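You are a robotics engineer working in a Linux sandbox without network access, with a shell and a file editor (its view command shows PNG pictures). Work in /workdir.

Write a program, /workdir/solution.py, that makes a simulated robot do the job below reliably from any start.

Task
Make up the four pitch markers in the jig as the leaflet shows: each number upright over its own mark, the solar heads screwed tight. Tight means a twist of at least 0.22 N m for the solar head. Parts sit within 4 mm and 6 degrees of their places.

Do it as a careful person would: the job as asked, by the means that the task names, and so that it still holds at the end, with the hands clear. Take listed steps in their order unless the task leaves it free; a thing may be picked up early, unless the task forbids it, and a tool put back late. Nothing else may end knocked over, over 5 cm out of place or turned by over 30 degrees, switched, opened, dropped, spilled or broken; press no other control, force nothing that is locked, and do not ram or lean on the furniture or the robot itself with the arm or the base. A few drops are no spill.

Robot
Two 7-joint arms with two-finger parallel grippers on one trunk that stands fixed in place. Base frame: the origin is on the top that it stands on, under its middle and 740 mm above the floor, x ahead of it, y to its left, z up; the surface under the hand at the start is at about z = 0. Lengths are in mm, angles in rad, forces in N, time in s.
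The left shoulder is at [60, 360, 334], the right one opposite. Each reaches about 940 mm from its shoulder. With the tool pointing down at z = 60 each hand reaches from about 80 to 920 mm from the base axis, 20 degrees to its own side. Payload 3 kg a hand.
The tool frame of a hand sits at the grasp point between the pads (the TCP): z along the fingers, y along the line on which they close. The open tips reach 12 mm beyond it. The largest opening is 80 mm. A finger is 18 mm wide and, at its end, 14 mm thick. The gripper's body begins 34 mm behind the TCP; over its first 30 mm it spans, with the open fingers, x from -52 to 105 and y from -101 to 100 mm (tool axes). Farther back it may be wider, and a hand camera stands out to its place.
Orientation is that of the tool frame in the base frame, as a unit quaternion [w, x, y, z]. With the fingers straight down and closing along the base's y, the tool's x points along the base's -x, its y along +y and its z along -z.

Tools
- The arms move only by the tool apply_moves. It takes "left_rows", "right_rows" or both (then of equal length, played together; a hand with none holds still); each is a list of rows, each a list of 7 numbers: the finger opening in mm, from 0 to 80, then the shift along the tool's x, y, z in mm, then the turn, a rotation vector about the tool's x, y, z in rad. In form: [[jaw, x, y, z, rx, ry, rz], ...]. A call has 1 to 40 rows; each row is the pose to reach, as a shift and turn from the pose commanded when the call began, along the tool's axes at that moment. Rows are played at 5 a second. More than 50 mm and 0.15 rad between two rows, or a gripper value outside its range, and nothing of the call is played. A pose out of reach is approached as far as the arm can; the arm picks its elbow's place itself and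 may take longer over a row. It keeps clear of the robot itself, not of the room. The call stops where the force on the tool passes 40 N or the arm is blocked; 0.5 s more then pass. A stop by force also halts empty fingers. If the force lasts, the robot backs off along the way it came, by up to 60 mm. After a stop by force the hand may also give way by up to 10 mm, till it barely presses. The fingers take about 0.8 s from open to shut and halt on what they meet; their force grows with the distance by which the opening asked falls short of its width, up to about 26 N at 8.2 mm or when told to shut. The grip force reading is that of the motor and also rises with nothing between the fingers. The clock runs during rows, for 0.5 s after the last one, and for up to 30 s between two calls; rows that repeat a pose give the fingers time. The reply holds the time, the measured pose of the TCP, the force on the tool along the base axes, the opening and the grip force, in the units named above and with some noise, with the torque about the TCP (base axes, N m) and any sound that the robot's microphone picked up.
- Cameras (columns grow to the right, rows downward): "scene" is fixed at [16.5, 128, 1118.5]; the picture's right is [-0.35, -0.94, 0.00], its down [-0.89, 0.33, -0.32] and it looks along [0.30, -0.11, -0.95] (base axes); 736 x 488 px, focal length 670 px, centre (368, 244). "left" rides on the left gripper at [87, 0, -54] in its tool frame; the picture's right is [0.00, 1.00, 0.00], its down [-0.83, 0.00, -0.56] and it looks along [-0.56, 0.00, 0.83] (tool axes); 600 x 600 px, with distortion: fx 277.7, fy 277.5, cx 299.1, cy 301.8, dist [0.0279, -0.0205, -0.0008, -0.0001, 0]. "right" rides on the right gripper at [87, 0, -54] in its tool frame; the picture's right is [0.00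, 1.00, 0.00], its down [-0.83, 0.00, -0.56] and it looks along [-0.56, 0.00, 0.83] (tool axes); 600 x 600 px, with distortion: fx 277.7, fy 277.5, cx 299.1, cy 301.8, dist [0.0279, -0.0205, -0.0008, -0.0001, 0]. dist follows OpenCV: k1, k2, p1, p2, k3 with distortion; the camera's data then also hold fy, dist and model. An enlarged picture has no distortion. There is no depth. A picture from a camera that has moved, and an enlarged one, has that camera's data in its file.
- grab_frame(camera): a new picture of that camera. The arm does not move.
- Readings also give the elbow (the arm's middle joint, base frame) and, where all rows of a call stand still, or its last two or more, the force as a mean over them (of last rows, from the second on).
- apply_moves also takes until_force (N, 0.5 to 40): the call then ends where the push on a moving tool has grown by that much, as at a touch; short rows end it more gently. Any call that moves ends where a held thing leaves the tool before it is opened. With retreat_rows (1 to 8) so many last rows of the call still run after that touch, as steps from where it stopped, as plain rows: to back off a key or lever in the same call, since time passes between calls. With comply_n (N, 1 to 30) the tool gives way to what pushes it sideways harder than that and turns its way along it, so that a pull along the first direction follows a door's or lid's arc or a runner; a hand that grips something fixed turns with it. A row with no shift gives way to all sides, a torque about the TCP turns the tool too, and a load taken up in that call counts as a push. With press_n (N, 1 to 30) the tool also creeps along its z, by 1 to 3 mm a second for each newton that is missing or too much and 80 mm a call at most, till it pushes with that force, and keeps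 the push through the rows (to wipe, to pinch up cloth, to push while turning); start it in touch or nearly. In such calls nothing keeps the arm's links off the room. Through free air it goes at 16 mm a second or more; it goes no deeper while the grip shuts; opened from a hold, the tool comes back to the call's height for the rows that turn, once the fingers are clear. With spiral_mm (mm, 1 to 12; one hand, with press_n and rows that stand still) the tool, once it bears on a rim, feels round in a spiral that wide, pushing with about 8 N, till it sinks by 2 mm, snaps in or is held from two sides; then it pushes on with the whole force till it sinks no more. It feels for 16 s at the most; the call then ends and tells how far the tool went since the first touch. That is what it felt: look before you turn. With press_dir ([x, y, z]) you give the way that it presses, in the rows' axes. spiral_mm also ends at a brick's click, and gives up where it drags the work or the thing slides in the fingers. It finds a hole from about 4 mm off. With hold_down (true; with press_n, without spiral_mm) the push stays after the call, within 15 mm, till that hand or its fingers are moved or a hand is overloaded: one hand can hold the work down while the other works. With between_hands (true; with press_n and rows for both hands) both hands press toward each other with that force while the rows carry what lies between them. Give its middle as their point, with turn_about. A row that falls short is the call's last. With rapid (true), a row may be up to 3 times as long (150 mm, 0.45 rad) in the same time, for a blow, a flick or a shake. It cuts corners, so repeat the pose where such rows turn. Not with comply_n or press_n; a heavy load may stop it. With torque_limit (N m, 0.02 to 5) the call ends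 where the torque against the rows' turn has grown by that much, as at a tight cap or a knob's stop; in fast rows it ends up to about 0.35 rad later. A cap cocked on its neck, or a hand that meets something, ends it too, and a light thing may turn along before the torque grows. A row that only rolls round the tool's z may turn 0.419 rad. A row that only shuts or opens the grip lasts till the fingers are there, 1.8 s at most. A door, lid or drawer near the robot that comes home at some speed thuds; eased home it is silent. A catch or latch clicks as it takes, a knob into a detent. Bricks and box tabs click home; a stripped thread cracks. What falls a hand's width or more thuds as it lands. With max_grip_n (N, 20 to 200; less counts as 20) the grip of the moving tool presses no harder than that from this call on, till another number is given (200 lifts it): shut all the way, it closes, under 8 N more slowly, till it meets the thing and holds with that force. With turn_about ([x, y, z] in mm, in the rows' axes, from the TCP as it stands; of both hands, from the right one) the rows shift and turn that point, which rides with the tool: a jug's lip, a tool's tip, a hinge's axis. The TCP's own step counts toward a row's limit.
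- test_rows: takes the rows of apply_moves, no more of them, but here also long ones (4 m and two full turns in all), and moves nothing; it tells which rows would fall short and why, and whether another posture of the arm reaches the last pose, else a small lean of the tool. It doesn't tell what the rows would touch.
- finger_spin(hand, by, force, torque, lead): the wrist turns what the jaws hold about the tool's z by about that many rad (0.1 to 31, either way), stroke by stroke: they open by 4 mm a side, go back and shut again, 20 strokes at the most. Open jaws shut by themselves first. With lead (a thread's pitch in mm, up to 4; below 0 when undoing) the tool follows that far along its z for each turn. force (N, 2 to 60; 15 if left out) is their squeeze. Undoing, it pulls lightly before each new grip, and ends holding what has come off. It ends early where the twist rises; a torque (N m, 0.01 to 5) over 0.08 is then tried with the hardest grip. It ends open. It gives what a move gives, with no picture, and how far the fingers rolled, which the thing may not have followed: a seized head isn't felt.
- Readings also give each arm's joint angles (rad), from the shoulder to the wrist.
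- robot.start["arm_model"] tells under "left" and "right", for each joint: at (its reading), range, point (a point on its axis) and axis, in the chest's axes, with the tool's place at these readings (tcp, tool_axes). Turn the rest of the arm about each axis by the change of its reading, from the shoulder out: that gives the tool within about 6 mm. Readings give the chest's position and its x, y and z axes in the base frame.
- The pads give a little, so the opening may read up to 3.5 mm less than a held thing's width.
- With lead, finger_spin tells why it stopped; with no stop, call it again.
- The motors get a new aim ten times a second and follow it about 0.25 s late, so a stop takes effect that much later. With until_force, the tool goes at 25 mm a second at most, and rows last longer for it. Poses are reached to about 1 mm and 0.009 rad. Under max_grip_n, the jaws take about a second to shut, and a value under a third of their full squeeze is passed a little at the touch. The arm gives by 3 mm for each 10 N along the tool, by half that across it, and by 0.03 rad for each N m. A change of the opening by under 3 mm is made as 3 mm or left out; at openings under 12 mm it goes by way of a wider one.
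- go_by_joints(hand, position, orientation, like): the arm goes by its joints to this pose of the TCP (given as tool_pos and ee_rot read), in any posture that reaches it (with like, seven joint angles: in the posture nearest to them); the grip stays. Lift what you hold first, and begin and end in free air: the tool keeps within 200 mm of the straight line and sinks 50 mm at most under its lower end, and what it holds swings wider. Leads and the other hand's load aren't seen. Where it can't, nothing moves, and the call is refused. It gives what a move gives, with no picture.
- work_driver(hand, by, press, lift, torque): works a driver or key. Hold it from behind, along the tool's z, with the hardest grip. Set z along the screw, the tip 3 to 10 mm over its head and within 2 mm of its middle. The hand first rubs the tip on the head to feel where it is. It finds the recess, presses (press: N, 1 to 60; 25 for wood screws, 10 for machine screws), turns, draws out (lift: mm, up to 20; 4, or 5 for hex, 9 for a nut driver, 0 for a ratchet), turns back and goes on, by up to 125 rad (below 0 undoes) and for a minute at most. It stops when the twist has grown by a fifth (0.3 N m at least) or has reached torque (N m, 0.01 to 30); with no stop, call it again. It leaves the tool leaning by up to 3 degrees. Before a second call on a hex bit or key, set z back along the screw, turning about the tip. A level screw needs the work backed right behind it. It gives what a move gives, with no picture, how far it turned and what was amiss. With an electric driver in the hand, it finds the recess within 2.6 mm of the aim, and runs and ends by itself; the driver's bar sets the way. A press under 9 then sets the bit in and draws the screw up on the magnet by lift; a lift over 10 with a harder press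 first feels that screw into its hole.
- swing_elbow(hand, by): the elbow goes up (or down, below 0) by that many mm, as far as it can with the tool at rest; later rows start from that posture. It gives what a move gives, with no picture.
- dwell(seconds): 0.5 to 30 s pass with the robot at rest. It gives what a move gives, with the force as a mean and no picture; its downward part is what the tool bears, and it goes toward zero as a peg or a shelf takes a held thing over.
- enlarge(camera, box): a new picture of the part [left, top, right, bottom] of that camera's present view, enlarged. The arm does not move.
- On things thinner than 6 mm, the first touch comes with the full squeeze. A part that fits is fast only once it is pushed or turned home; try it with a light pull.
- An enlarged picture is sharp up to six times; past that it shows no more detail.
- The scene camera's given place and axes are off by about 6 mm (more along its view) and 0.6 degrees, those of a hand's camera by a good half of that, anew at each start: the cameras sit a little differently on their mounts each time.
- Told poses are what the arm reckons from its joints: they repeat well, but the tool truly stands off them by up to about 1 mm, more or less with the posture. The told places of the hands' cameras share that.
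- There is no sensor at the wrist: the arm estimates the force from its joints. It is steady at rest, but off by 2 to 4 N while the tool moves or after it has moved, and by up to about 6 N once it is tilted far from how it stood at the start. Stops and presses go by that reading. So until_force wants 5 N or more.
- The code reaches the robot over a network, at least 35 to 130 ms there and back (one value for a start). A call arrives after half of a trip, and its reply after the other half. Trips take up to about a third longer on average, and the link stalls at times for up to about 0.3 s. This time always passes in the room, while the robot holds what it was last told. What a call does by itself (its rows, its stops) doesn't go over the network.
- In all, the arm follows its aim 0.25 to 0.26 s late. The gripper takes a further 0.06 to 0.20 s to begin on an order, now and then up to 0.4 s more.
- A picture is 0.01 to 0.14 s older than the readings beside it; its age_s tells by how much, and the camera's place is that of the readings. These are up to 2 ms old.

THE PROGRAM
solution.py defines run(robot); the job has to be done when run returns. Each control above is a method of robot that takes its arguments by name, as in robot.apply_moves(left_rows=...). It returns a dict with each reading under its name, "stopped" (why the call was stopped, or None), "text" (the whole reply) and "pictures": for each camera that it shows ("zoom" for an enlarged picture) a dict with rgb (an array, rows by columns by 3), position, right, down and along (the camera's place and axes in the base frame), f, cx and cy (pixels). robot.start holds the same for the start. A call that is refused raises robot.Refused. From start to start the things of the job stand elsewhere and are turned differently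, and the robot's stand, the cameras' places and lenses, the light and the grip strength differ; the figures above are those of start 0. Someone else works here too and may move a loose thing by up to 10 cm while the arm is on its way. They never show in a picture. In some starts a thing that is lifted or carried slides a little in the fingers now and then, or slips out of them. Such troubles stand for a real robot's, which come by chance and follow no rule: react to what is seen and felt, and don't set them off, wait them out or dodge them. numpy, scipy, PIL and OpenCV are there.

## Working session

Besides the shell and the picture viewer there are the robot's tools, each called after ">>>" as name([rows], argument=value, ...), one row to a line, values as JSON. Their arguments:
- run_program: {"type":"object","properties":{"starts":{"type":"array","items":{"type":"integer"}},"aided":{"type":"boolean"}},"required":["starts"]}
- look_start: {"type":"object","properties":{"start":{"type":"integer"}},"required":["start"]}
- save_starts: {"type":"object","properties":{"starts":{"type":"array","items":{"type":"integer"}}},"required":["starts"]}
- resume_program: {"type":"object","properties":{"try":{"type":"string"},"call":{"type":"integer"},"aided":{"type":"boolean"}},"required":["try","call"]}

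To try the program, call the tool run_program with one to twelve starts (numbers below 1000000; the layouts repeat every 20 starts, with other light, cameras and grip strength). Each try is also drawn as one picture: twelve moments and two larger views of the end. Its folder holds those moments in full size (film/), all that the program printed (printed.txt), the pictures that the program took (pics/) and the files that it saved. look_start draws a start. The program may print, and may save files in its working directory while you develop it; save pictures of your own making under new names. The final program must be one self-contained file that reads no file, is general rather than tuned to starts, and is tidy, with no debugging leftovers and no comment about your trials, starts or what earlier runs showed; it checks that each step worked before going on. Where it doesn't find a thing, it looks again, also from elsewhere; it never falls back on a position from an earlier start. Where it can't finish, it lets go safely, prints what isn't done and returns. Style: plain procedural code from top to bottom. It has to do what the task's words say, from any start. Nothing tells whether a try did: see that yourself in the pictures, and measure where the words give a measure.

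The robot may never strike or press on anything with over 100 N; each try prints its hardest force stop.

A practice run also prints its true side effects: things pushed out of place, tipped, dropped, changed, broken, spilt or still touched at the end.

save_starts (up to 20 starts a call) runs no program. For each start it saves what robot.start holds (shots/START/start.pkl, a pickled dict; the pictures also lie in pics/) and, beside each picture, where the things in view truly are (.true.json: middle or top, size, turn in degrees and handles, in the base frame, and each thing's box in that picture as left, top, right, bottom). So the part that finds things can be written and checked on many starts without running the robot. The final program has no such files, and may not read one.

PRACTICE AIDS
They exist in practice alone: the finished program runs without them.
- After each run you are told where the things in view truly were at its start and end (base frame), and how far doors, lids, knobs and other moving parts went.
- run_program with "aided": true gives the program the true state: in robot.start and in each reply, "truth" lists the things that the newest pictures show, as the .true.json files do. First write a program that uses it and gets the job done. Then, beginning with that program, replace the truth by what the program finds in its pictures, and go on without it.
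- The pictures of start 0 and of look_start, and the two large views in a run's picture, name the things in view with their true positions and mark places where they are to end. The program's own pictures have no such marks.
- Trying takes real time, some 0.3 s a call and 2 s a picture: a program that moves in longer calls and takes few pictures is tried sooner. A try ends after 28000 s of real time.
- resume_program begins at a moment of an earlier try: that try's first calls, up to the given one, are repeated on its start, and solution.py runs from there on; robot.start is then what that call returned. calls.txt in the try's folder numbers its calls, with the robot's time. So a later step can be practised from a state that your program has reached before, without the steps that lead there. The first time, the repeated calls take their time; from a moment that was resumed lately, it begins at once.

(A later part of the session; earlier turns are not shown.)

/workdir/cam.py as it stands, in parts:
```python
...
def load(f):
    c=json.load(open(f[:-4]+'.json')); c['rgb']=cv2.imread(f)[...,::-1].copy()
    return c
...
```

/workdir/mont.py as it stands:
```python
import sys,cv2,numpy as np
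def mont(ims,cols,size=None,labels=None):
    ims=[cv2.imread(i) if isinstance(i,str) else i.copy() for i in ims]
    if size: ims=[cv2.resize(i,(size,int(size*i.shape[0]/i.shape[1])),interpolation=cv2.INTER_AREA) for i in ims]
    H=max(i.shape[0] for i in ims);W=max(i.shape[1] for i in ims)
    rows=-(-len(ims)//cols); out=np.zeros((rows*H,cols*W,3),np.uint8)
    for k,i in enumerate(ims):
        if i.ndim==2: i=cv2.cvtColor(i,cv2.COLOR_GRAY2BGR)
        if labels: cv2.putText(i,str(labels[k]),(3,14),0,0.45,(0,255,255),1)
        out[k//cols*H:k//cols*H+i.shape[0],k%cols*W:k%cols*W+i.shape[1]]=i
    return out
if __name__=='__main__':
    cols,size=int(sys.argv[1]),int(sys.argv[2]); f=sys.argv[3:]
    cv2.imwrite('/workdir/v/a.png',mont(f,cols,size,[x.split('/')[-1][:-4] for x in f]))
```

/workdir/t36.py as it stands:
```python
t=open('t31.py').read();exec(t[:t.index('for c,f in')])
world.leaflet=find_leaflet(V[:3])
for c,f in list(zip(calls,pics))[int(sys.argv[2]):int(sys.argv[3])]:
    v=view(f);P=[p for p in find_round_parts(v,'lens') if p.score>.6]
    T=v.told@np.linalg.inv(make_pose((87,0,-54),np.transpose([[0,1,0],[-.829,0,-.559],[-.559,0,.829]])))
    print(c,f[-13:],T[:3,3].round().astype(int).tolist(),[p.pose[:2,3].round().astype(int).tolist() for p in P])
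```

>>> run_program(starts=[131,112,113,114,115,116])

```text
start 131: the program ran to its end; ended at 1131 s after 439 calls; force stops 0; side effects: none; picture: runs/039_start131/film.png
truly, at the start (base frame, mm): marker stake middle [331.0, 525.0, 28.0], turned -101.0 degrees; green number sleeve middle [98.0, -72.0, 25.0], turned 175.0 degrees; marker lens middle [426.0, -263.0, 14.0], turned 150.0 degrees; marker stake middle [321.0, 476.0, 28.0], turned -101.0 degrees; blue number sleeve middle [279.0, 238.0, 25.0], turned -165.0 degrees; marker lens middle [536.0, -358.0, 14.0], turned 43.0 degrees; marker stake middle [312.0, 427.0, 28.0], turned -101.0 degrees; red number sleeve middle [487.0, 109.0, 25.0], turned -17.0 degrees; marker lens middle [439.0, 25.0, 14.0], turned 14.0 degrees; marker stake middle [303.0, 378.0, 28.0], turned -101.0 degrees; yellow number sleeve middle [210.0, 140.0, 25.0], turned 47.0 degrees; marker lens middle [510.0, 15.0, 14.0], turned -153.0 degrees; solar head middle [234.0, -342.0, 9.0], turned -131.0 degrees; solar head middle [301.0, -117.0, 9.0], turned -113.0 degrees; solar head middle [248.0, 55.0, 9.0], turned 80.0 degrees; solar head middle [507.0, -113.0, 9.0], turned 174.0 degrees
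truly, at the end (base frame, mm): green number sleeve middle [373.0, 215.0, 80.0], turned -88.0 degrees; marker lens middle [374.0, 35.0, 119.0], turned -154.0 degrees; blue number sleeve middle [374.0, 125.0, 80.0], turned -90.0 degrees; marker lens middle [374.0, -54.0, 119.0], turned 59.0 degrees; marker stake middle [374.0, 125.0, 73.0], turned 0.0 degrees; red number sleeve middle [374.0, 35.0, 80.0], turned -91.0 degrees; marker lens middle [373.0, 215.0, 119.0], turned -105.0 degrees; yellow number sleeve middle [374.0, -55.0, 80.0], turned 30.0 degrees; solar head middle [374.0, -55.0, 142.0], turned 151.0 degrees; solar head middle [374.0, 125.0, 142.0], turned 13.0 degrees; solar head middle [374.0, 215.0, 142.0], turned 60.0 degrees; solar head middle [374.0, 35.0, 142.0], turned -97.0 degrees

start 112: the program ran to its end; ended at 1227 s after 484 calls; force stops 0; side effects: none; picture: runs/039_start112/film.png
truly, at the start (base frame, mm): marker stake middle [458.0, 461.0, 28.0], turned -83.0 degrees; green number sleeve middle [311.0, -163.0, 25.0], turned 84.0 degrees; marker lens middle [223.0, 21.0, 14.0], turned 55.0 degrees; marker stake middle [465.0, 412.0, 28.0], turned -83.0 degrees; blue number sleeve middle [528.0, 105.0, 25.0], turned 31.0 degrees; marker lens middle [305.0, -48.0, 14.0], turned -109.0 degrees; marker stake middle [471.0, 362.0, 28.0], turned -83.0 degrees; red number sleeve middle [117.0, 18.0, 25.0], turned 56.0 degrees; marker lens middle [458.0, 187.0, 14.0], turned 79.0 degrees; marker stake middle [477.0, 312.0, 28.0], turned -83.0 degrees; yellow number sleeve middle [477.0, -64.0, 25.0], turned 37.0 degrees; marker lens middle [411.0, -385.0, 14.0], turned -88.0 degrees; solar head middle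 [227.0, -132.0, 9.0], turned -178.0 degrees; solar head middle [341.0, -237.0, 9.0], turned 102.0 degrees; solar head middle [74.0, -211.0, 9.0], turned -124.0 degrees; solar head middle [477.0, -272.0, 9.0], turned -127.0 degrees
truly, at the end (base frame, mm): marker stake middle [374.0, -55.0, 73.0], turned -1.0 degrees; green number sleeve middle [374.0, 215.0, 80.0], turned 31.0 degrees; marker lens middle [374.0, 125.0, 119.0], turned -44.0 degrees; blue number sleeve middle [374.0, 125.0, 80.0], turned 149.0 degrees; marker lens middle [375.0, 35.0, 119.0], turned 131.0 degrees; red number sleeve middle [375.0, 35.0, 80.0], turned -91.0 degrees; marker lens middle [374.0, 215.0, 119.0], turned -82.0 degrees; yellow number sleeve middle [374.0, -55.0, 80.0], turned 30.0 degrees; marker lens middle [374.0, -55.0, 119.0], turned -87.0 degrees; solar head middle [374.0, 215.0, 142.0], turned -87.0 degrees; solar head middle [374.0, 125.0, 142.0], turned 133.0 degrees; solar head middle [374.0, -55.0, 142.0], turned 142.0 degrees; solar head middle [374.0, 35.0, 142.0], turned -95.0 degrees
the fingers didn't close on the sleeve 12
the sleeve 14 slipped out of the fingers

start 113: the program ran to its end; ended at 1118 s after 448 calls; force stops 0; side effects: none; picture: runs/039_start113/film.png
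truly, at the start (base frame, mm): marker stake middle [317.0, 457.0, 28.0], turned -56.0 degrees; green number sleeve middle [450.0, -35.0, 25.0], turned 172.0 degrees; marker lens middle [186.0, -233.0, 14.0], turned -6.0 degrees; marker stake middle [345.0, 416.0, 28.0], turned -56.0 degrees; blue number sleeve middle [105.0, -187.0, 25.0], turned 124.0 degrees; marker lens middle [554.0, -331.0, 14.0], turned -60.0 degrees; marker stake middle [374.0, 375.0, 28.0], turned -56.0 degrees; red number sleeve middle [189.0, -80.0, 25.0], turned 150.0 degrees; marker lens middle [520.0, -135.0, 14.0], turned -88.0 degrees; marker stake middle [402.0, 333.0, 28.0], turned -56.0 degrees; yellow number sleeve middle [412.0, -123.0, 25.0], turned -156.0 degrees; marker lens middle [581.0, -223.0, 14.0], turned -8.0 degrees; solar head middle [425.0, -223.0, 9.0], turned 40.0 degrees; solar head middle [228.0, -398.0, 9.0], turned -25.0 degrees; solar head middle [325.0, -381.0, 9.0], turned -16.0 degrees; solar head middle [466.0, -430.0, 9.0], turned -164.0 degrees
truly, at the end (base frame, mm): marker stake middle [324.0, -105.0, 73.0], turned -1.0 degrees; green number sleeve middle [324.0, 165.0, 80.0], turned 150.0 degrees; blue number sleeve middle [324.0, 75.0, 80.0], turned -90.0 degrees; marker lens middle [324.0, -105.0, 119.0], turned -42.0 degrees; red number sleeve middle [323.0, -15.0, 80.0], turned -87.0 degrees; yellow number sleeve middle [324.0, -105.0, 80.0], turned -87.0 degrees; marker lens middle [324.0, -15.0, 119.0], turned -7.0 degrees; solar head middle [324.0, 165.0, 142.0], turned 104.0 degrees; solar head middle [324.0, -15.0, 142.0], turned -25.0 degrees; solar head middle [324.0, 75.0, 142.0], turned 54.0 degrees; solar head middle [324.0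, -105.0, 142.0], turned -141.0 degrees

start 114: the program ran to its end; ended at 1235 s after 490 calls; force stops 0; side effects: none; picture: runs/039_start114/film.png
truly, at the start (base frame, mm): marker stake middle [317.0, 214.0, 28.0], turned -121.0 degrees; green number sleeve middle [247.0, -117.0, 25.0], turned -21.0 degrees; marker lens middle [563.0, -427.0, 14.0], turned 103.0 degrees; marker stake middle [291.0, 171.0, 28.0], turned -121.0 degrees; blue number sleeve middle [472.0, -132.0, 25.0], turned 35.0 degrees; marker lens middle [539.0, -259.0, 14.0], turned 167.0 degrees; marker stake middle [266.0, 128.0, 28.0], turned -121.0 degrees; red number sleeve middle [463.0, -251.0, 25.0], turned 12.0 degrees; marker lens middle [263.0, -523.0, 14.0], turned -47.0 degrees; marker stake middle [240.0, 85.0, 28.0], turned -121.0 degrees; yellow number sleeve middle [262.0, -371.0, 25.0], turned -19.0 degrees; solar head middle [446.0, -430.0, 9.0], turned -141.0 degrees; solar head middle [339.0, -614.0, 9.0], turned 106.0 degrees; solar head middle [469.0, -540.0, 9.0], turned 110.0 degrees; solar head middle [730.0, -454.0, 9.0], turned -153.0 degrees; ball of twine middle [734.0, 260.0, 35.0], turned -84.0 degrees
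truly, at the end (base frame, mm): green number sleeve middle [374.0, -85.0, 80.0], turned 31.0 degrees; blue number sleeve middle [374.0, -175.0, 80.0], turned 149.0 degrees; red number sleeve middle [375.0, -265.0, 80.0], turned 149.0 degrees; yellow number sleeve middle [374.0, -355.0, 80.0], turned 31.0 degrees; marker lens middle [374.0, -355.0, 119.0], turned 130.0 degrees; solar head middle [374.0, -85.0, 142.0], turned -157.0 degrees; solar head middle [374.0, -265.0, 142.0], turned 160.0 degrees; solar head middle [374.0, -175.0, 142.0], turned 142.0 degrees; solar head middle [374.0, -355.0, 142.0], turned -62.0 degrees
the lens slipped out of the fingers
the right hand fell short: stopped in row 7 (right hand): the force on the tool changed by as much as was asked; the commanded pose now lies on the row's line, as far along as the tool got
the head doesn't show where it was

start 115: the program ran to its end; ended at 1142 s after 428 calls; force stops 0; side effects: none; picture: runs/039_start115/film.png
truly, at the start (base frame, mm): marker stake middle [276.0, 313.0, 28.0], turned -95.0 degrees; green number sleeve middle [473.0, 86.0, 25.0], turned -53.0 degrees; marker lens middle [461.0, -368.0, 14.0], turned 128.0 degrees; marker stake middle [272.0, 263.0, 28.0], turned -95.0 degrees; blue number sleeve middle [191.0, -116.0, 25.0], turned 106.0 degrees; marker lens middle [533.0, -167.0, 14.0], turned 30.0 degrees; marker stake middle [268.0, 213.0, 28.0], turned -95.0 degrees; red number sleeve middle [254.0, -192.0, 25.0], turned -78.0 degrees; marker lens middle [450.0, -193.0, 14.0], turned -169.0 degrees; marker stake middle [264.0, 163.0, 28.0], turned -95.0 degrees; yellow number sleeve middle [234.0, -291.0, 25.0], turned -7.0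 degrees; marker lens middle [469.0, -10.0, 14.0], turned 20.0 degrees; solar head middle [334.0, -327.0, 9.0], turned -163.0 degrees; solar head middle [321.0, -442.0, 9.0], turned 73.0 degrees; solar head middle [457.0, -512.0, 9.0], turned 83.0 degrees; solar head middle [278.0, -99.0, 9.0], turned 134.0 degrees
truly, at the end (base frame, mm): marker stake middle [374.0, -155.0, 73.0], turned 0.0 degrees; green number sleeve middle [374.0, 115.0, 80.0], turned -90.0 degrees; marker lens middle [374.0, -155.0, 119.0], turned 127.0 degrees; marker stake middle [374.0, -65.0, 73.0], turned 91.0 degrees; blue number sleeve middle [374.0, 25.0, 80.0], turned 150.0 degrees; marker lens middle [374.0, -65.0, 119.0], turned 10.0 degrees; red number sleeve middle [374.0, -65.0, 80.0], turned -90.0 degrees; marker lens middle [375.0, 25.0, 119.0], turned -26.0 degrees; yellow number sleeve middle [373.0, -155.0, 80.0], turned 28.0 degrees; marker lens middle [374.0, 115.0, 119.0], turned -178.0 degrees; solar head middle [375.0, 25.0, 142.0], turned -126.0 degrees; solar head middle [374.0, -65.0, 142.0], turned 23.0 degrees; solar head middle [374.0, -155.0, 142.0], turned 105.0 degrees; solar head middle [374.0, 115.0, 142.0], turned 143.0 degrees

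start 116: the program ran to its end; ended at 1169 s after 439 calls; force stops 0; side effects: none; picture: runs/039_start116/film.png
truly, at the start (base frame, mm): marker stake middle [406.0, 392.0, 28.0], turned -85.0 degrees; green number sleeve middle [290.0, -1.0, 25.0], turned -105.0 degrees; marker lens middle [207.0, -206.0, 14.0], turned 25.0 degrees; marker stake middle [410.0, 342.0, 28.0], turned -85.0 degrees; blue number sleeve middle [248.0, 128.0, 25.0], turned -154.0 degrees; marker lens middle [580.0, -425.0, 14.0], turned -109.0 degrees; marker stake middle [414.0, 292.0, 28.0], turned -85.0 degrees; red number sleeve middle [267.0, -98.0, 25.0], turned -41.0 degrees; marker lens middle [451.0, -34.0, 14.0], turned -86.0 degrees; marker stake middle [418.0, 242.0, 28.0], turned -85.0 degrees; yellow number sleeve middle [496.0, 61.0, 25.0], turned 66.0 degrees; marker lens middle [330.0, -402.0, 14.0], turned -21.0 degrees; solar head middle [108.0, -194.0, 9.0], turned 30.0 degrees; solar head middle [409.0, -330.0, 9.0], turned -82.0 degrees; solar head middle [524.0, -34.0, 9.0], turned -76.0 degrees; solar head middle [191.0, -284.0, 9.0], turned -18.0 degrees
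truly, at the end (base frame, mm): green number sleeve middle [374.0, 116.0, 80.0], turned 152.0 degrees; marker lens middle [374.0, 26.0, 119.0], turned 107.0 degrees; blue number sleeve middle [374.0, 25.0, 80.0], turned 150.0 degrees; marker lens middle [374.0, -155.0, 119.0], turned -89.0 degrees; red number sleeve middle [374.0, -65.0, 80.0], turned -91.0 degrees; marker lens middle [374.0, 115.0, 119.0], turned -77.0 degrees; yellow number sleeve middle [374.0, -155.0, 80.0], turned 30.0 degrees; marker lens middle [374.0, -64.0, 119.0], turned 17.0 degrees; solar head middle [374.0, 25.0, 142.0], turned -61.0 degrees; solar head middle [374.0, -65.0, 142.0], turned -77.0 degrees; solar head middle [374.0, 115.0, 142.0], turned -112.0 degrees; solar head middle [374.0, -154.0, 142.0], turned -179.0 degrees
the head slipped out of the fingers
```

```bash
cd /workdir && cat > ends.py <<'E'
import glob,sys,json,cv2,numpy as np
from mont import mont
ims=[]
for d in sorted(sum((glob.glob('runs/'+a+'*') for a in sys.argv[1:]),[])):
    P=sorted(glob.glob(d+'/pics/*.png'))
    f=next(f for f in P[::-1] if json.load(open(f[:-3]+'json'))['position'][2]>225)
    im=cv2.resize((255*(cv2.imread(f)[::-1,::-1][60:]/255)**.7).astype(np.uint8),(460,414));cv2.putText(im,d[5:],(4,16),0,.55,(0,255,255),2)
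    ims.append(cv2.copyMakeBorder(im,0,46,0,0,0))
cv2.imwrite('m.png',mont(ims,3))
E
python ends.py 039
```

```text
(no output)
```

View /workdir/m.png

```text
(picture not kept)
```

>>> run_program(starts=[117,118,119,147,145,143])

```text
start 117: the program ran to its end; ended at 1246 s after 471 calls; force stops 0; side effects: none; picture: runs/040_start117/film.png
truly, at the start (base frame, mm): marker stake middle [440.0, 230.0, 28.0], turned -112.0 degrees; green number sleeve middle [298.0, -357.0, 25.0], turned 107.0 degrees; marker lens middle [428.0, -584.0, 14.0], turned 30.0 degrees; marker stake middle [422.0, 183.0, 28.0], turned -112.0 degrees; blue number sleeve middle [481.0, -353.0, 25.0], turned 32.0 degrees; marker lens middle [300.0, -530.0, 14.0], turned -118.0 degrees; marker stake middle [403.0, 137.0, 28.0], turned -112.0 degrees; red number sleeve middle [182.0, -356.0, 25.0], turned -145.0 degrees; marker lens middle [205.0, -487.0, 14.0], turned -2.0 degrees; marker stake middle [385.0, 90.0, 28.0], turned -112.0 degrees; yellow number sleeve middle [243.0, 11.0, 25.0], turned 167.0 degrees; marker lens middle [628.0, -432.0, 14.0], turned -81.0 degrees; solar head middle [395.0, -507.0, 9.0], turned 22.0 degrees; solar head middle [603.0, -581.0, 9.0], turned -83.0 degrees; solar head middle [523.0, -487.0, 9.0], turned 46.0 degrees; marker leaflet middle [696.0, -161.0, 133.0], turned -88.0 degrees
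truly, at the end (base frame, mm): green number sleeve middle [374.0, -85.0, 80.0], turned -90.0 degrees; marker lens middle [374.0, -355.0, 119.0], turned 47.0 degrees; blue number sleeve middle [374.0, -175.0, 80.0], turned 30.0 degrees; red number sleeve middle [374.0, -265.0, 80.0], turned -90.0 degrees; yellow number sleeve middle [374.0, -355.0, 80.0], turned 149.0 degrees; solar head middle [374.0, -355.0, 142.0], turned 87.0 degrees; solar head middle [374.0, -85.0, 142.0], turned -53.0 degrees; solar head middle [374.0, -265.0, 142.0], turned -35.0 degrees; solar head middle [374.0, -175.0, 142.0], turned 87.0 degrees

start 118: the program ran to its end; ended at 5009 s after 2660 calls; force stops 0; side effects: wm number1 on the floor; picture: runs/040_start118/film.png
truly, at the start (base frame, mm): marker stake middle [311.0, 406.0, 28.0], turned -89.0 degrees; green number sleeve middle [156.0, -95.0, 25.0], turned 149.0 degrees; marker lens middle [656.0, -320.0, 14.0], turned -103.0 degrees; marker stake middle [312.0, 356.0, 28.0], turned -89.0 degrees; blue number sleeve middle [142.0, 116.0, 25.0], turned -144.0 degrees; marker lens middle [578.0, -315.0, 14.0], turned -81.0 degrees; marker stake middle [313.0, 306.0, 28.0], turned -89.0 degrees; red number sleeve middle [498.0, 30.0, 25.0], turned 148.0 degrees; marker lens middle [510.0, -324.0, 14.0], turned -28.0 degrees; marker stake middle [313.0, 256.0, 28.0], turned -89.0 degrees; yellow number sleeve middle [489.0, 146.0, 25.0], turned 109.0 degrees; marker lens middle [464.0, -121.0, 14.0], turned -26.0 degrees; solar head middle [372.0, -380.0, 9.0], turned -14.0 degrees; solar head middle [187.0, -295.0, 9.0], turned 35.0 degrees; solar head middle [472.0, -212.0, 9.0], turned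 -125.0 degrees; solar head middle [476.0, -401.0, 9.0], turned 85.0 degrees
truly, at the end (base frame, mm): marker stake middle [374.0, -155.0, 73.0], turned 0.0 degrees; green number sleeve middle [373.0, 115.0, 80.0], turned -90.0 degrees; marker lens middle [656.0, -320.0, 14.0], turned -103.0 degrees; marker stake middle [374.0, -65.0, 73.0], turned 90.0 degrees; marker lens middle [578.0, -315.0, 14.0], turned -81.0 degrees; marker stake middle [374.0, 25.0, 73.0], turned 0.0 degrees; red number sleeve middle [498.0, 30.0, 25.0], turned 148.0 degrees; marker lens middle [510.0, -324.0, 14.0], turned -28.0 degrees; marker stake middle [374.0, 115.0, 73.0], turned -90.0 degrees; yellow number sleeve middle [489.0, 146.0, 25.0], turned 109.0 degrees; marker lens middle [464.0, -121.0, 14.0], turned -26.0 degrees; solar head middle [372.0, -380.0, 9.0], turned -14.0 degrees; solar head middle [473.0, 480.0, 9.0], turned 5.0 degrees; solar head middle [472.0, -212.0, 9.0], turned -125.0 degrees; solar head middle [476.0, -401.0, 9.0], turned 85.0 degrees
the sleeve 12 slipped out of the fingers
no sleeve 12 can be found
no sleeve 12 can be found
no sleeve 12 can be found
no sleeve 12 can be found
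no sleeve 12 can be found
no sleeve 12 can be found
no sleeve 12 can be found
no sleeve 12 can be found
no sleeve 12 can be found
no sleeve 12 can be found
no sleeve 12 can be found
no sleeve 12 can be found
not done: the sleeve 12 of marker 2 from the left
not done: the sleeve 13 of marker 3 from the left
not done: the sleeve 14 of marker 4 from the left
not done: the lens of marker 1 from the left
not done: the lens of marker 2 from the left
not done: the lens of marker 3 from the left
not done: the lens of marker 4 from the left
not done: the head of marker 1 from the left
not done: the head of marker 2 from the left
not done: the head of marker 3 from the left
not done: the head of marker 4 from the left

start 119: the program ran to its end; ended at 1150 s after 457 calls; force stops 0; side effects: none; picture: runs/040_start119/film.png
truly, at the start (base frame, mm): marker stake middle [317.0, 410.0, 28.0], turned -54.0 degrees; green number sleeve middle [189.0, -26.0, 25.0], turned 50.0 degrees; marker lens middle [229.0, -337.0, 14.0], turned 84.0 degrees; marker stake middle [346.0, 370.0, 28.0], turned -54.0 degrees; blue number sleeve middle [135.0, -122.0, 25.0], turned 38.0 degrees; marker lens middle [397.0, -325.0, 14.0], turned 148.0 degrees; marker stake middle [376.0, 329.0, 28.0], turned -54.0 degrees; red number sleeve middle [138.0, 77.0, 25.0], turned -29.0 degrees; marker lens middle [494.0, -320.0, 14.0], turned 21.0 degrees; marker stake middle [406.0, 289.0, 28.0], turned -54.0 degrees; yellow number sleeve middle [145.0, -217.0, 25.0], turned 32.0 degrees; marker lens middle [382.0, -439.0, 14.0], turned -52.0 degrees; solar head middle [301.0, -390.0, 9.0], turned 98.0 degrees; solar head middle [409.0, -206.0, 9.0], turned -38.0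 degrees; solar head middle [436.0, -30.0, 9.0], turned -72.0 degrees; solar head middle [246.0, -193.0, 9.0], turned -116.0 degrees
truly, at the end (base frame, mm): green number sleeve middle [324.0, 165.0, 80.0], turned 150.0 degrees; marker lens middle [325.0, 75.0, 119.0], turned 126.0 degrees; marker stake middle [324.0, -15.0, 73.0], turned 90.0 degrees; blue number sleeve middle [325.0, 75.0, 80.0], turned 30.0 degrees; marker lens middle [324.0, 165.0, 119.0], turned -88.0 degrees; marker stake middle [324.0, 75.0, 73.0], turned 90.0 degrees; red number sleeve middle [325.0, -15.0, 80.0], turned -87.0 degrees; marker lens middle [325.0, -15.0, 119.0], turned 23.0 degrees; marker stake middle [324.0, 165.0, 73.0], turned 91.0 degrees; yellow number sleeve middle [324.0, -105.0, 80.0], turned -90.0 degrees; marker lens middle [324.0, -105.0, 119.0], turned -52.0 degrees; solar head middle [324.0, -105.0, 142.0], turned 146.0 degrees; solar head middle [324.0, -15.0, 142.0], turned -69.0 degrees; solar head middle [324.0, 165.0, 142.0], turned -66.0 degrees; solar head middle [324.0, 75.0, 142.0], turned -67.0 degrees
the sleeve 12 doesn't keep still

start 147: the program ran to its end; ended at 1249 s after 478 calls; force stops 0; side effects: none; picture: runs/040_start147/film.png
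truly, at the start (base frame, mm): marker stake middle [404.0, 290.0, 28.0], turned -102.0 degrees; green number sleeve middle [71.0, 170.0, 25.0], turned 42.0 degrees; marker lens middle [166.0, -250.0, 14.0], turned -160.0 degrees; marker stake middle [394.0, 241.0, 28.0], turned -102.0 degrees; blue number sleeve middle [175.0, 172.0, 25.0], turned 175.0 degrees; marker lens middle [249.0, -371.0, 14.0], turned -64.0 degrees; marker stake middle [384.0, 192.0, 28.0], turned -102.0 degrees; red number sleeve middle [101.0, 53.0, 25.0], turned -111.0 degrees; marker lens middle [412.0, -65.0, 14.0], turned 158.0 degrees; marker stake middle [374.0, 143.0, 28.0], turned -102.0 degrees; yellow number sleeve middle [424.0, 9.0, 25.0], turned -62.0 degrees; marker lens middle [365.0, -532.0, 14.0], turned -177.0 degrees; solar head middle [36.0, -209.0, 9.0], turned 65.0 degrees; solar head middle [330.0, -362.0, 9.0], turned -174.0 degrees; solar head middle [437.0, -306.0, 9.0], turned -4.0 degrees; solar head middle [416.0, -146.0, 9.0], turned -155.0 degrees
truly, at the end (base frame, mm): green number sleeve middle [274.0, 65.0, 80.0], turned 151.0 degrees; marker lens middle [274.0, -205.0, 119.0], turned -111.0 degrees; marker stake middle [274.0, -115.0, 73.0], turned 87.0 degrees; blue number sleeve middle [274.0, -26.0, 80.0], turned 148.0 degrees; marker lens middle [274.0, -25.0, 119.0], turned -61.0 degrees; marker stake middle [274.0, -25.0, 73.0], turned -1.0 degrees; red number sleeve middle [274.0, -115.0, 80.0], turned 149.0 degrees; marker lens middle [274.0, 65.0, 119.0], turned 179.0 degrees; marker stake middle [274.0, 65.0, 73.0], turned 90.0 degrees; yellow number sleeve middle [275.0, -205.0, 80.0], turned -90.0 degrees; marker lens middle [275.0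, -115.0, 119.0], turned -118.0 degrees; solar head middle [274.0, -25.0, 142.0], turned -23.0 degrees; solar head middle [274.0, -115.0, 142.0], turned -124.0 degrees; solar head middle [274.0, -205.0, 142.0], turned 43.0 degrees; solar head middle [274.0, 65.0, 142.0], turned -147.0 degrees
the sleeve 13 slipped out of the fingers
the right arm has no free way

start 145: the program ran to its end; ended at 1245 s after 468 calls; force stops 0; side effects: none; picture: runs/040_start145/film.png
truly, at the start (base frame, mm): marker stake middle [444.0, 426.0, 28.0], turned -85.0 degrees; green number sleeve middle [514.0, -249.0, 25.0], turned -180.0 degrees; marker lens middle [132.0, -118.0, 14.0], turned 96.0 degrees; marker stake middle [448.0, 376.0, 28.0], turned -85.0 degrees; blue number sleeve middle [192.0, 138.0, 25.0], turned -66.0 degrees; marker lens middle [451.0, -247.0, 14.0], turned 109.0 degrees; marker stake middle [453.0, 326.0, 28.0], turned -85.0 degrees; red number sleeve middle [475.0, -10.0, 25.0], turned 95.0 degrees; marker lens middle [368.0, -298.0, 14.0], turned -11.0 degrees; marker stake middle [458.0, 276.0, 28.0], turned -85.0 degrees; yellow number sleeve middle [125.0, -187.0, 25.0], turned 67.0 degrees; marker lens middle [305.0, -157.0, 14.0], turned -98.0 degrees; solar head middle [255.0, -305.0, 9.0], turned -140.0 degrees; solar head middle [531.0, -125.0, 9.0], turned -145.0 degrees; solar head middle [225.0, -420.0, 9.0], turned 121.0 degrees; solar head middle [515.0, -366.0, 9.0], turned -30.0 degrees
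truly, at the end (base frame, mm): green number sleeve middle [374.0, 115.0, 80.0], turned 151.0 degrees; marker lens middle [374.0, 25.0, 119.0], turned 156.0 degrees; blue number sleeve middle [374.0, 25.0, 80.0], turned -90.0 degrees; marker lens middle [374.0, -64.0, 119.0], turned 170.0 degrees; red number sleeve middle [374.0, -64.0, 80.0], turned 153.0 degrees; marker lens middle [374.0, -155.0, 119.0], turned 89.0 degrees; yellow number sleeve middle [374.0, -155.0, 80.0], turned 150.0 degrees; marker lens middle [374.0, 115.0, 119.0], turned -173.0 degrees; solar head middle [374.0, 25.0, 142.0], turned -93.0 degrees; solar head middle [374.0, 115.0, 142.0], turned -134.0 degrees; solar head middle [374.0, -155.0, 142.0], turned -28.0 degrees; solar head middle [374.0, -65.0, 142.0], turned -16.0 degrees

start 143: the program ran to its end; ended at 1243 s after 493 calls; force stops 0; side effects: none; picture: runs/040_start143/film.png
truly, at the start (base frame, mm): marker stake middle [386.0, 619.0, 28.0], turned -80.0 degrees; green number sleeve middle [469.0, 153.0, 25.0], turned -78.0 degrees; marker lens middle [271.0, -21.0, 14.0], turned 132.0 degrees; marker stake middle [394.0, 570.0, 28.0], turned -80.0 degrees; blue number sleeve middle [502.0, 226.0, 25.0], turned -81.0 degrees; marker lens middle [272.0, 135.0, 14.0], turned 36.0 degrees; marker stake middle [403.0, 521.0, 28.0], turned -80.0 degrees; red number sleeve middle [497.0, -60.0, 25.0], turned -160.0 degrees; marker stake middle [412.0, 472.0, 28.0], turned -80.0 degrees; yellow number sleeve middle [153.0, 548.0, 25.0], turned 121.0 degrees; marker lens middle [303.0, -91.0, 14.0], turned 177.0 degrees; solar head middle [465.0, 58.0, 9.0], turned -158.0 degrees; solar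 head middle [349.0, -238.0, 9.0], turned -135.0 degrees; solar head middle [575.0, -282.0, 9.0], turned -118.0 degrees; marker leaflet middle [650.0, 127.0, 133.0], turned -88.0 degrees; stake cradle middle [398.0, 545.0, 14.0], turned -80.0 degrees
truly, at the end (base frame, mm): marker stake middle [374.0, 45.0, 73.0], turned -1.0 degrees; green number sleeve middle [374.0, 315.0, 80.0], turned 150.0 degrees; marker lens middle [374.0, 225.0, 119.0], turned -146.0 degrees; blue number sleeve middle [374.0, 225.0, 80.0], turned 30.0 degrees; marker lens middle [374.0, 315.0, 119.0], turned 58.0 degrees; red number sleeve middle [374.0, 135.0, 80.0], turned 149.0 degrees; marker lens middle [374.0, 135.0, 119.0], turned -40.0 degrees; marker stake middle [374.0, 315.0, 73.0], turned 91.0 degrees; yellow number sleeve middle [375.0, 46.0, 80.0], turned 30.0 degrees; marker lens middle [374.0, 46.0, 119.0], turned -143.0 degrees; solar head middle [374.0, 135.0, 142.0], turned -18.0 degrees; solar head middle [374.0, 315.0, 142.0], turned 64.0 degrees; solar head middle [374.0, 225.0, 142.0], turned -85.0 degrees; solar head middle [374.0, 45.0, 142.0], turned -119.0 degrees
the fingers didn't close on the sleeve 11
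the sleeve 11 slipped out of the fingers
```

```bash
cd /workdir && md5sum solution.py; cd runs/040_start118; python - <<'E'
import glob,json
calls=[l.split() for l in open('calls.txt')]
g=[c for c in calls if 'grab_frame' in c]
P=sorted(glob.glob('pics/*.json'),key=lambda f:int(f[5:].split('_')[0]))[3:]
for c,f in list(zip(g,P))[14:52]: print(c[0],c[1],f[5:-5],json.load(open(f))['position'])
E
ls film
```

```text
e96371c2b84f1bd5f416ae7ee733e3ba  solution.py
55 75.8 067_left [456.8, -103.6, 224.0]
58 113.0 071_left [182.3, -298.4, 189.8]
61 118.9 075_left [170.2, -304.9, 188.9]
80 166.4 099_right [432.9, 257.8, 129.9]
94 194.7 116_right [293.8, 116.2, 205.5]
101 210.4 124_left [311.8, 304.1, 199.1]
115 240.0 141_left [373.6, -111.7, 108.8]
121 255.4 148_left [310.5, 355.4, 199.4]
134 283.2 163_left [509.9, -64.6, 108.2]
138 294.0 167_left [309.9, 405.0, 199.6]
153 323.2 184_left [372.3, -291.3, 107.3]
159 337.1 191_left [155.0, -7.3, 169.0]
168 353.8 201_left [299.7, 68.4, 254.8]
175 365.7 208_left [300.5, 68.1, 215.9]
181 377.7 215_right [142.0, 29.8, 168.3]
190 394.8 225_right [114.9, 115.7, 378.5]
195 403.9 230_left [153.8, 229.4, 379.3]
198 408.0 233_left [153.5, -21.1, 379.8]
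201 412.5 236_left [372.8, 229.5, 379.5]
206 420.1 242_right [373.8, -19.0, 378.7]
211 429.4 247_left [153.4, 479.7, 379.9]
217 438.7 254_left [139.8, -60.0, 315.2]
221 446.3 258_left [372.4, 478.5, 379.6]
225 452.9 262_right [374.3, -269.5, 379.3]
229 463.6 267_left [626.7, 224.2, 379.3]
234 475.7 272_right [577.1, -33.4, 378.5]
239 488.1 278_left [626.7, 485.9, 379.3]
243 501.1 282_right [626.9, -266.6, 378.6]
246 508.4 285_right [153.3, -519.8, 378.4]
249 512.8 289_right [373.7, -519.8, 378.7]
252 520.0 292_right [625.0, -528.0, 379.1]
256 529.6 296_right [123.1, 119.7, 278.9]
261 539.7 301_right [178.4, 72.8, 232.3]
267 550.5 308_left [160.8, -27.1, 279.4]
271 555.5 312_left [400.4, 208.7, 279.3]
276 565.4 317_right [399.2, -40.7, 278.7]
281 574.2 323_left [400.6, 459.1, 279.0]
285 580.6 327_right [399.3, -288.6, 278.3]
00_0s.png
01_76s.png
02_267s.png
03_513s.png
04_866s.png
05_1185s.png
06_1795s.png
07_2454s.png
08_3016s.png
09_3526s.png
10_4340s.png
11_5009s.png
```

View /workdir/runs/040_start118/film.png

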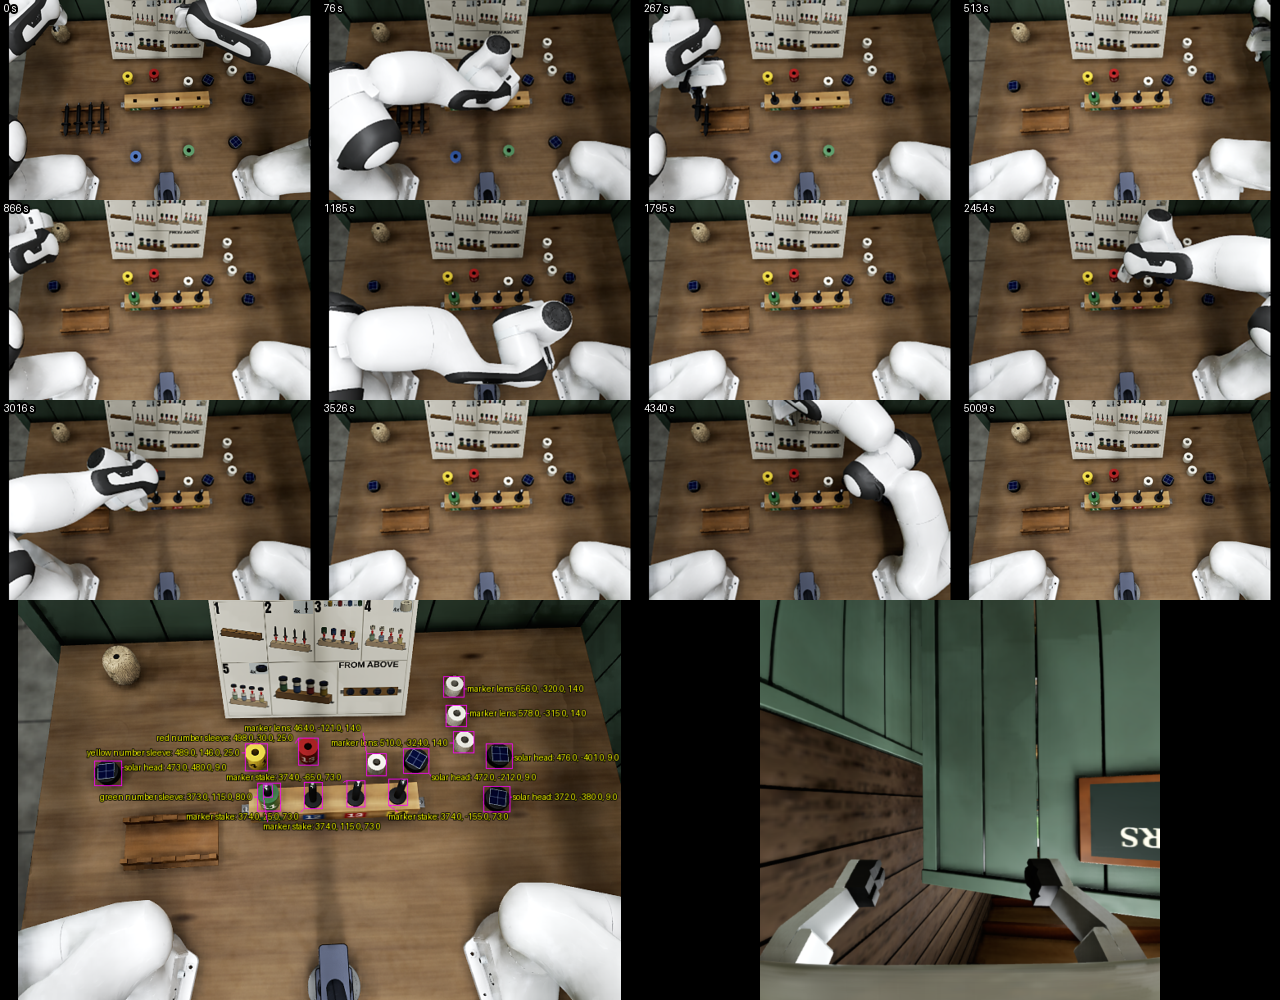

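```bash
cd /workdir && sed -n 176,191p runs/040_start118/calls.txt; python - <<'E'
import cv2,numpy as np
from mont import mont
ims=[cv2.resize((255*(cv2.imread('runs/040_start118/pics/%s.png'%n)/255)**.7).astype(np.uint8),(450,450)) for n in('215_right','225_right','230_left')]
cv2.imwrite('m.png',mont(ims,3))
E
grep -l slipped runs/0[12345]*/log.txt | head -30; cat lg.py; cat src/5_arm.py
```

```text
176 369.6 s go_by_joints
177 371.9 s go_by_joints
178 374.2 s go_by_joints
179 376.4 s go_by_joints
180 377.6 s dwell
181 377.7 s grab_frame
182 380.8 s apply_moves
183 384.1 s apply_moves
184 386.0 s apply_moves
185 387.6 s apply_moves
186 389.4 s apply_moves
187 391.8 s go_by_joints
188 393.6 s apply_moves
189 394.7 s dwell
190 394.8 s grab_frame
191 397.8 s go_by_joints
runs/017_start4/log.txt
runs/025_start23/log.txt
runs/025_start26/log.txt
runs/026_start25/log.txt
runs/029_start28/log.txt
runs/030_start34/log.txt
runs/030_start35/log.txt
runs/030_start36/log.txt
runs/030_start37/log.txt
runs/030_start38/log.txt
runs/030_start39/log.txt
runs/031_start37/log.txt
runs/034_start34/log.txt
runs/034_start37/log.txt
runs/034_start39/log.txt
import sys,re
# lg.py dir from to : compact log
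d,a,b=sys.argv[1],int(sys.argv[2]),int(sys.argv[3]);pat=sys.argv[4] if len(sys.argv)>4 else None;last=None
for l in open(f'runs/{d}/log.txt'):
    m=re.match(r'\[(\d+) ',l)
    if not m or not a<=int(m[1])<=b or 'travel' in l and 'stopped' not in l or 'STEP' in l: continue
    if pat and not re.search(pat,l): continue
    l=re.sub(r"stopped in row \d+ \(\w+ hand\): |\.0\b| \d+s(?=\])|,|feel_in/|pick/|carry/|arrive/|the force on the tool changed.*",'',re.sub(' +',' ',l.strip()))
    if 'twist_in' in l:
        m=re.search(r'\] .*?\[\S+ \S+ (\S+)\].*tilt (\d+).*yaw (\S+)',l);print(f" {m[1]}/{m[3]}" if m else ' ?',end='');continue
    print('\n'+l[:190],end='')
# ---------------------------------------------------------------- reach and clearance

def arm_frames(hand, angles):
    """The tool's pose at these joint angles, and a point on and the direction of each joint's axis."""
    model = world.robot.start["arm_model"][hand]
    moved, points, axes = make_pose(world.reading["chest position"]), [], []
    for axis, point, change in zip(np.array(model["axis"]), model["point"], np.subtract(angles, model["at"])):
        points.append(to_base(moved, point))
        axes.append(moved[:3, :3] @ axis)
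        turn = cv2.Rodrigues(axis * change)[0]
        moved = moved @ make_pose(point - turn @ point, turn)
    return moved @ make_pose(model["tcp"], np.transpose(model["tool_axes"])), np.array(points), np.array(axes)


def shoulder(hand):
    return np.add(world.reading["chest position"], world.robot.start["arm_model"][hand]["point"][0])


def bearing(hand, point):
    return heading(point - shoulder(hand))


def solve_arm(hand, pose, near=None):
    """Joint angles, elbow up, that reach a pose with some range to spare; None if there are none."""
    low, high = np.transpose(world.robot.start["arm_model"][hand]["range"]) + [[0.05], [-0.05]]
    low[1], low[3] = -0.9, 0.75  # neither leaning far back nor stretched straight
    if near is None:
        yaw = bearing(hand, to_base(pose, -150 * Z))
        roll = wrapped(SIDE[hand] * (heading(pose[:3, 1]) - 90 - yaw) + 45) - 45
        near = np.clip(np.radians([-SIDE[hand] * yaw, 0, 0, 125, 0, 55, roll]), low, high)
    low, high = np.minimum(low, near), np.maximum(high, near)
    angles, free = np.array(near, float), [0, 1, 3, 4, 5, 6]
    for _ in range(30):
        reached, points, axes = arm_frames(hand, angles)
        miss = np.r_[(pose - reached)[:3, 3] / 300, cv2.Rodrigues(pose[:3, :3] @ reached[:3, :3].T)[0][:, 0]]
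        if abs(miss).max() < 2e-3:
            return angles
        slopes = np.r_[np.cross(axes, reached[:3, 3] - points).T / 300, axes.T][:, free]
        step = np.linalg.solve(slopes.T @ slopes + 1e-3 * np.eye(6), slopes.T @ miss)
        angles[free] += step * min(1, 0.4 / (abs(step).max() + 1e-9))
        angles = np.clip(angles, low, high)
    return None


def box_skin(*ranges):
    """Points about 7 mm apart on the faces of a box."""
    points = corners(*(np.linspace(low, high, 2 * int(abs(high - low) / 14 + 0.7) + 1) for low, high in ranges))
    return points[np.isclose(points[:, :, None], ranges).any((1, 2))]


PALM = np.vstack([box_skin((-20, 20), (-101, 101), (-62, -34)), box_skin((-28, 28), (-96, 96), (-100, -62))[::2],
                  box_skin((-55, -31), (-16, 16), (-87, -45)), box_skin((75, 110), (-16, 16), (-88, -48)),
                  box_skin((28, 90), (-14, 14), (-112, -92))])
FINGER = np.vstack([box_skin((-9, 9), (0, 14), (-14, 12)), box_skin((-11, 11), (6, 27), (-34, -20))])


def arm_balls(hand, angles):
    """Balls, as rows of middle and radius, that cover the arm from the shoulder to the gripper."""
    pose, points, axes = arm_frames(hand, angles)
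    links = ((points[1], points[2], 66), (points[3], points[4], 72),
             (points[4] - 70 * axes[5], points[4] + 70 * axes[5], 56),
             (to_base(pose, -140 * Z), to_base(pose, -250 * Z), 52))
    return np.vstack([np.linspace((*start, radius), (*end, radius), 8) for start, end, radius in links])


def fixtures():
    """The table, the robot's own feet and camera pole, and, once found, the bench, leaflet and cradle."""
    found = [solid(make_pose(-500 * Z), 2000, 2000, 500), solid(make_pose((20, 0, 55)), 58, 30, 60),
             solid(make_pose(), 56, 20), solid(make_pose((-72, 0, 430), spin(Y, -12)), 40, 400, padded=True)]
    found += [solid(make_pose(shoulder(hand) * (1, 1, 0)), 102.5, 400, padded=True) for hand in HANDS]
    if world.jig is not None:
        found += [solid(world.jig @ make_pose(middle), *half) for middle, *half in BENCH]
    if world.leaflet is not None:
        found.append(solid(world.leaflet @ make_pose(axes=LEAN) @ make_pose(150 * Z), 10, 218, 160))
    blocks = ((-25 * Z, 60, 25, 3), ((45, 0, -14), 5, 25, 13), ((-45, 0, -14), 5, 25, 13))
    return found + [solid(slot @ make_pose(middle), *half) for slot in world.cradle for middle, *half in blocks]


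def parked(hand):
    return tool_pose(shoulder(hand) + (390, 110 * SIDE[hand], 420), 20 * SIDE[hand], -55)


def obstacles(hand, without=None):
    """All that a hand has to keep off while the other one is parked, the table first."""
    other = OTHER[hand]
    balls = arm_balls(other, solve_arm(other, parked(other)))[::2]
    arm = [solid(make_pose(ball[:3]), ball[3] + 10, ball[3]) for ball in balls]
    arm += [solid(parked(other) @ make_pose((25, 0, -50)), 100, 115, 75),
            solid(make_pose(shoulder(other), parked(other)[:3, :3] @ spin(X, 90)), 62, 145, padded=True)]
    return fixtures() + arm + part_solids(part for part in world.loose + world.fitted if part is not without)


def least_room(body, distances):
    """The least of the distances from a body; 40 stands for far enough."""
    least = distances.min(initial=40)
    return 40 if body.padded and least > 0.5 else least


def hand_room(poses, opening, bodies, load=None):
    """For each body, how near the hand and its load come to it in any of the poses."""
    finger = FINGER + opening / 2 * Y
    held = [to_base(load.hold, part_points(load.name))] if load else []
    points = np.vstack([PALM, finger, finger * (1, -1, 1), *held])
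    middles, skins = (np.array([to_base(pose, local) for pose in poses]) for local in (-40 * Z, points))
    return np.array([least_room(body, distance(body, skins[distance(body, middles) < 170])) for body in bodies])


def clearances(hand, way, opening, bodies, load=None):
    """For each body, how near the forearm, the hand and its load come to it on a way."""
    balls = np.vstack([arm_balls(hand, angles)[7:] for angles in way])
    return np.minimum([least_room(body, distance(body, balls[:, :3]) - balls[:, 3]) for body in bodies],
                      hand_room([arm_frames(hand, angles)[0] for angles in way], opening, bodies, load))


def between(start, end, count):
    """So many poses along the straight way from one pose to another, the last one included."""
    turn = cv2.Rodrigues(start[:3, :3].T @ end[:3, :3])[0]
    return [make_pose(start[:3, 3] + share * (end - start)[:3, 3], start[:3, :3] @ cv2.Rodrigues(turn * share)[0])
            for share in np.arange(1, count + 1) / count]


def gap(start, end):
    """How far apart two poses are, in mm and in degrees."""
    return length((end - start)[:3, 3]), np.degrees(np.linalg.norm(cv2.Rodrigues(start[:3, :3].T @ end[:3, :3])[0]))


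def follow(hand, poses, near=None, partly=False):
    """Joint angles in small steps along the straight way through the poses.

    Where the arm can't follow to the end there are none, unless a part of the way will do.
    """
    steps, way = poses[:1], []
    for start, end in zip(poses, poses[1:]):
        steps += between(start, end, int(max(np.divide(gap(start, end), (24, 10)))) + 1)
    for pose in steps:
        near = solve_arm(hand, pose, near)
        if near is None:
            return way if partly else []
        way.append(near)
    return way


def crowding(room):
    return 5 * length(np.exp(-room / 6))


def awkwardness(hand, way, room):
    """A cost for a way that comes close to things or takes joints near their ends."""
    low, high = np.transpose(world.robot.start["arm_model"][hand]["range"])
    return crowding(room) + (((2 * np.array(way) - low - high) / (high - low)) ** 6).max(0).sum()
```

View /workdir/m.png

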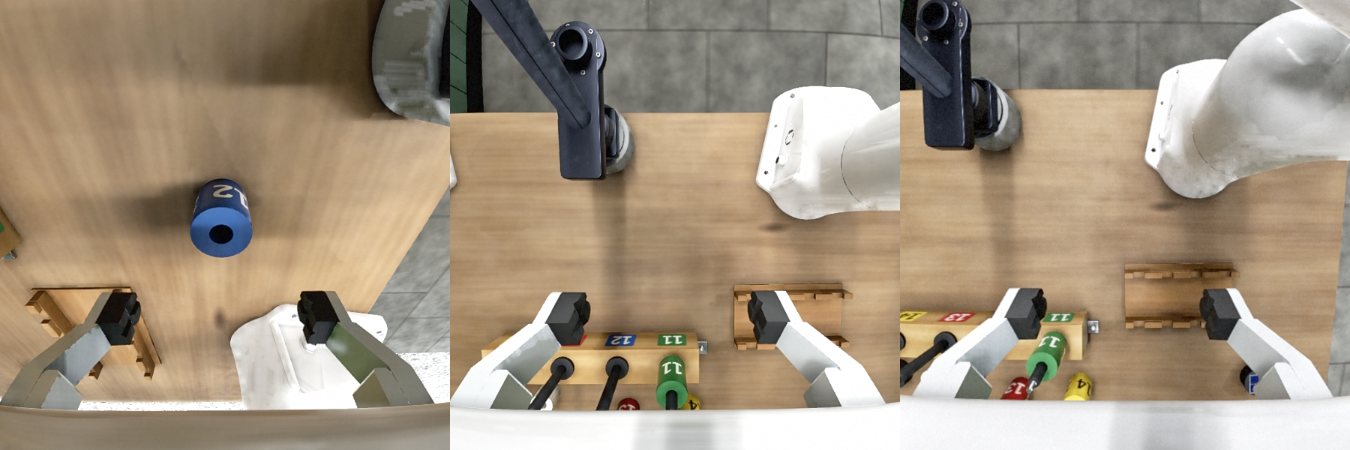

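```bash
cd /workdir && export OMP_NUM_THREADS=1; grep -c "can be found" runs/*/printed.txt | grep -v ":0"; sed -i "s/find_round_parts(v,'lens')/find_round_parts(v,sys.argv[4])/; s/T\[:3,3\].round().astype(int).tolist(),/T[:3,3].round().astype(int).tolist(),round(heading(T[:3,1])),/" t36.py; python t36.py runs/040_start119 25 40 blue | tail -15; python t36.py runs/039_start114 50 72 head | grep -v '\[\]$' | tail -14
```

```text
runs/040_start118/printed.txt:12
145 /172_left.png [322, 165, 162] 40 []
150 /177_left.png [134, -122, 117] -90 []
153 /181_left.png [155, -123, 290] 90 [[135, -123]]
156 /184_left.png [172, -123, 153] -91 [[134, -122]]
159 /187_left.png [134, -121, 116] -90 []
162 /191_left.png [156, -122, 289] 90 [[135, -122]]
165 /194_left.png [136, -122, 115] -90 [[134, -122]]
168 /197_left.png [135, -122, 116] -90 []
171 /201_left.png [156, -122, 289] 90 [[135, -123]]
174 /204_left.png [136, -122, 115] -90 [[134, -122]]
177 /207_left.png [135, -121, 116] -90 []
180 /211_left.png [156, -123, 289] 90 [[135, -123]]
183 /214_left.png [136, -122, 115] -90 [[134, -122]]
186 /217_left.png [133, -122, 116] 60 [[135, -122]]
195 /227_left.png [323, 74, 202] 51 []
left 6 0.4833036602951265 [ 374.16469173 -219.41812207   49.98636155] 0.058871697061097086
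right 6 0.49573198055829404 [ 374.1022922  -219.67969505   49.88900234] 0.005054178384172907
329 372_right.png [445, -429, 83] 90 [[469, -540], [445, -430]]
357 402_right.png [470, -539, 84] 90 [[469, -540]]
404 452_right.png [341, -614, 83] 60 [[339, -614]]
418 466_right.png [375, -264, 200] 120 [[730, -454]]
447 497_right.png [578, -466, 289] -101 [[730, -453]]
451 501_right.png [729, -456, 87] -45 [[730, -454]]
453 503_right.png [729, -456, 87] -45 [[731, -454]]
455 505_right.png [729, -456, 87] -45 [[731, -454]]
```

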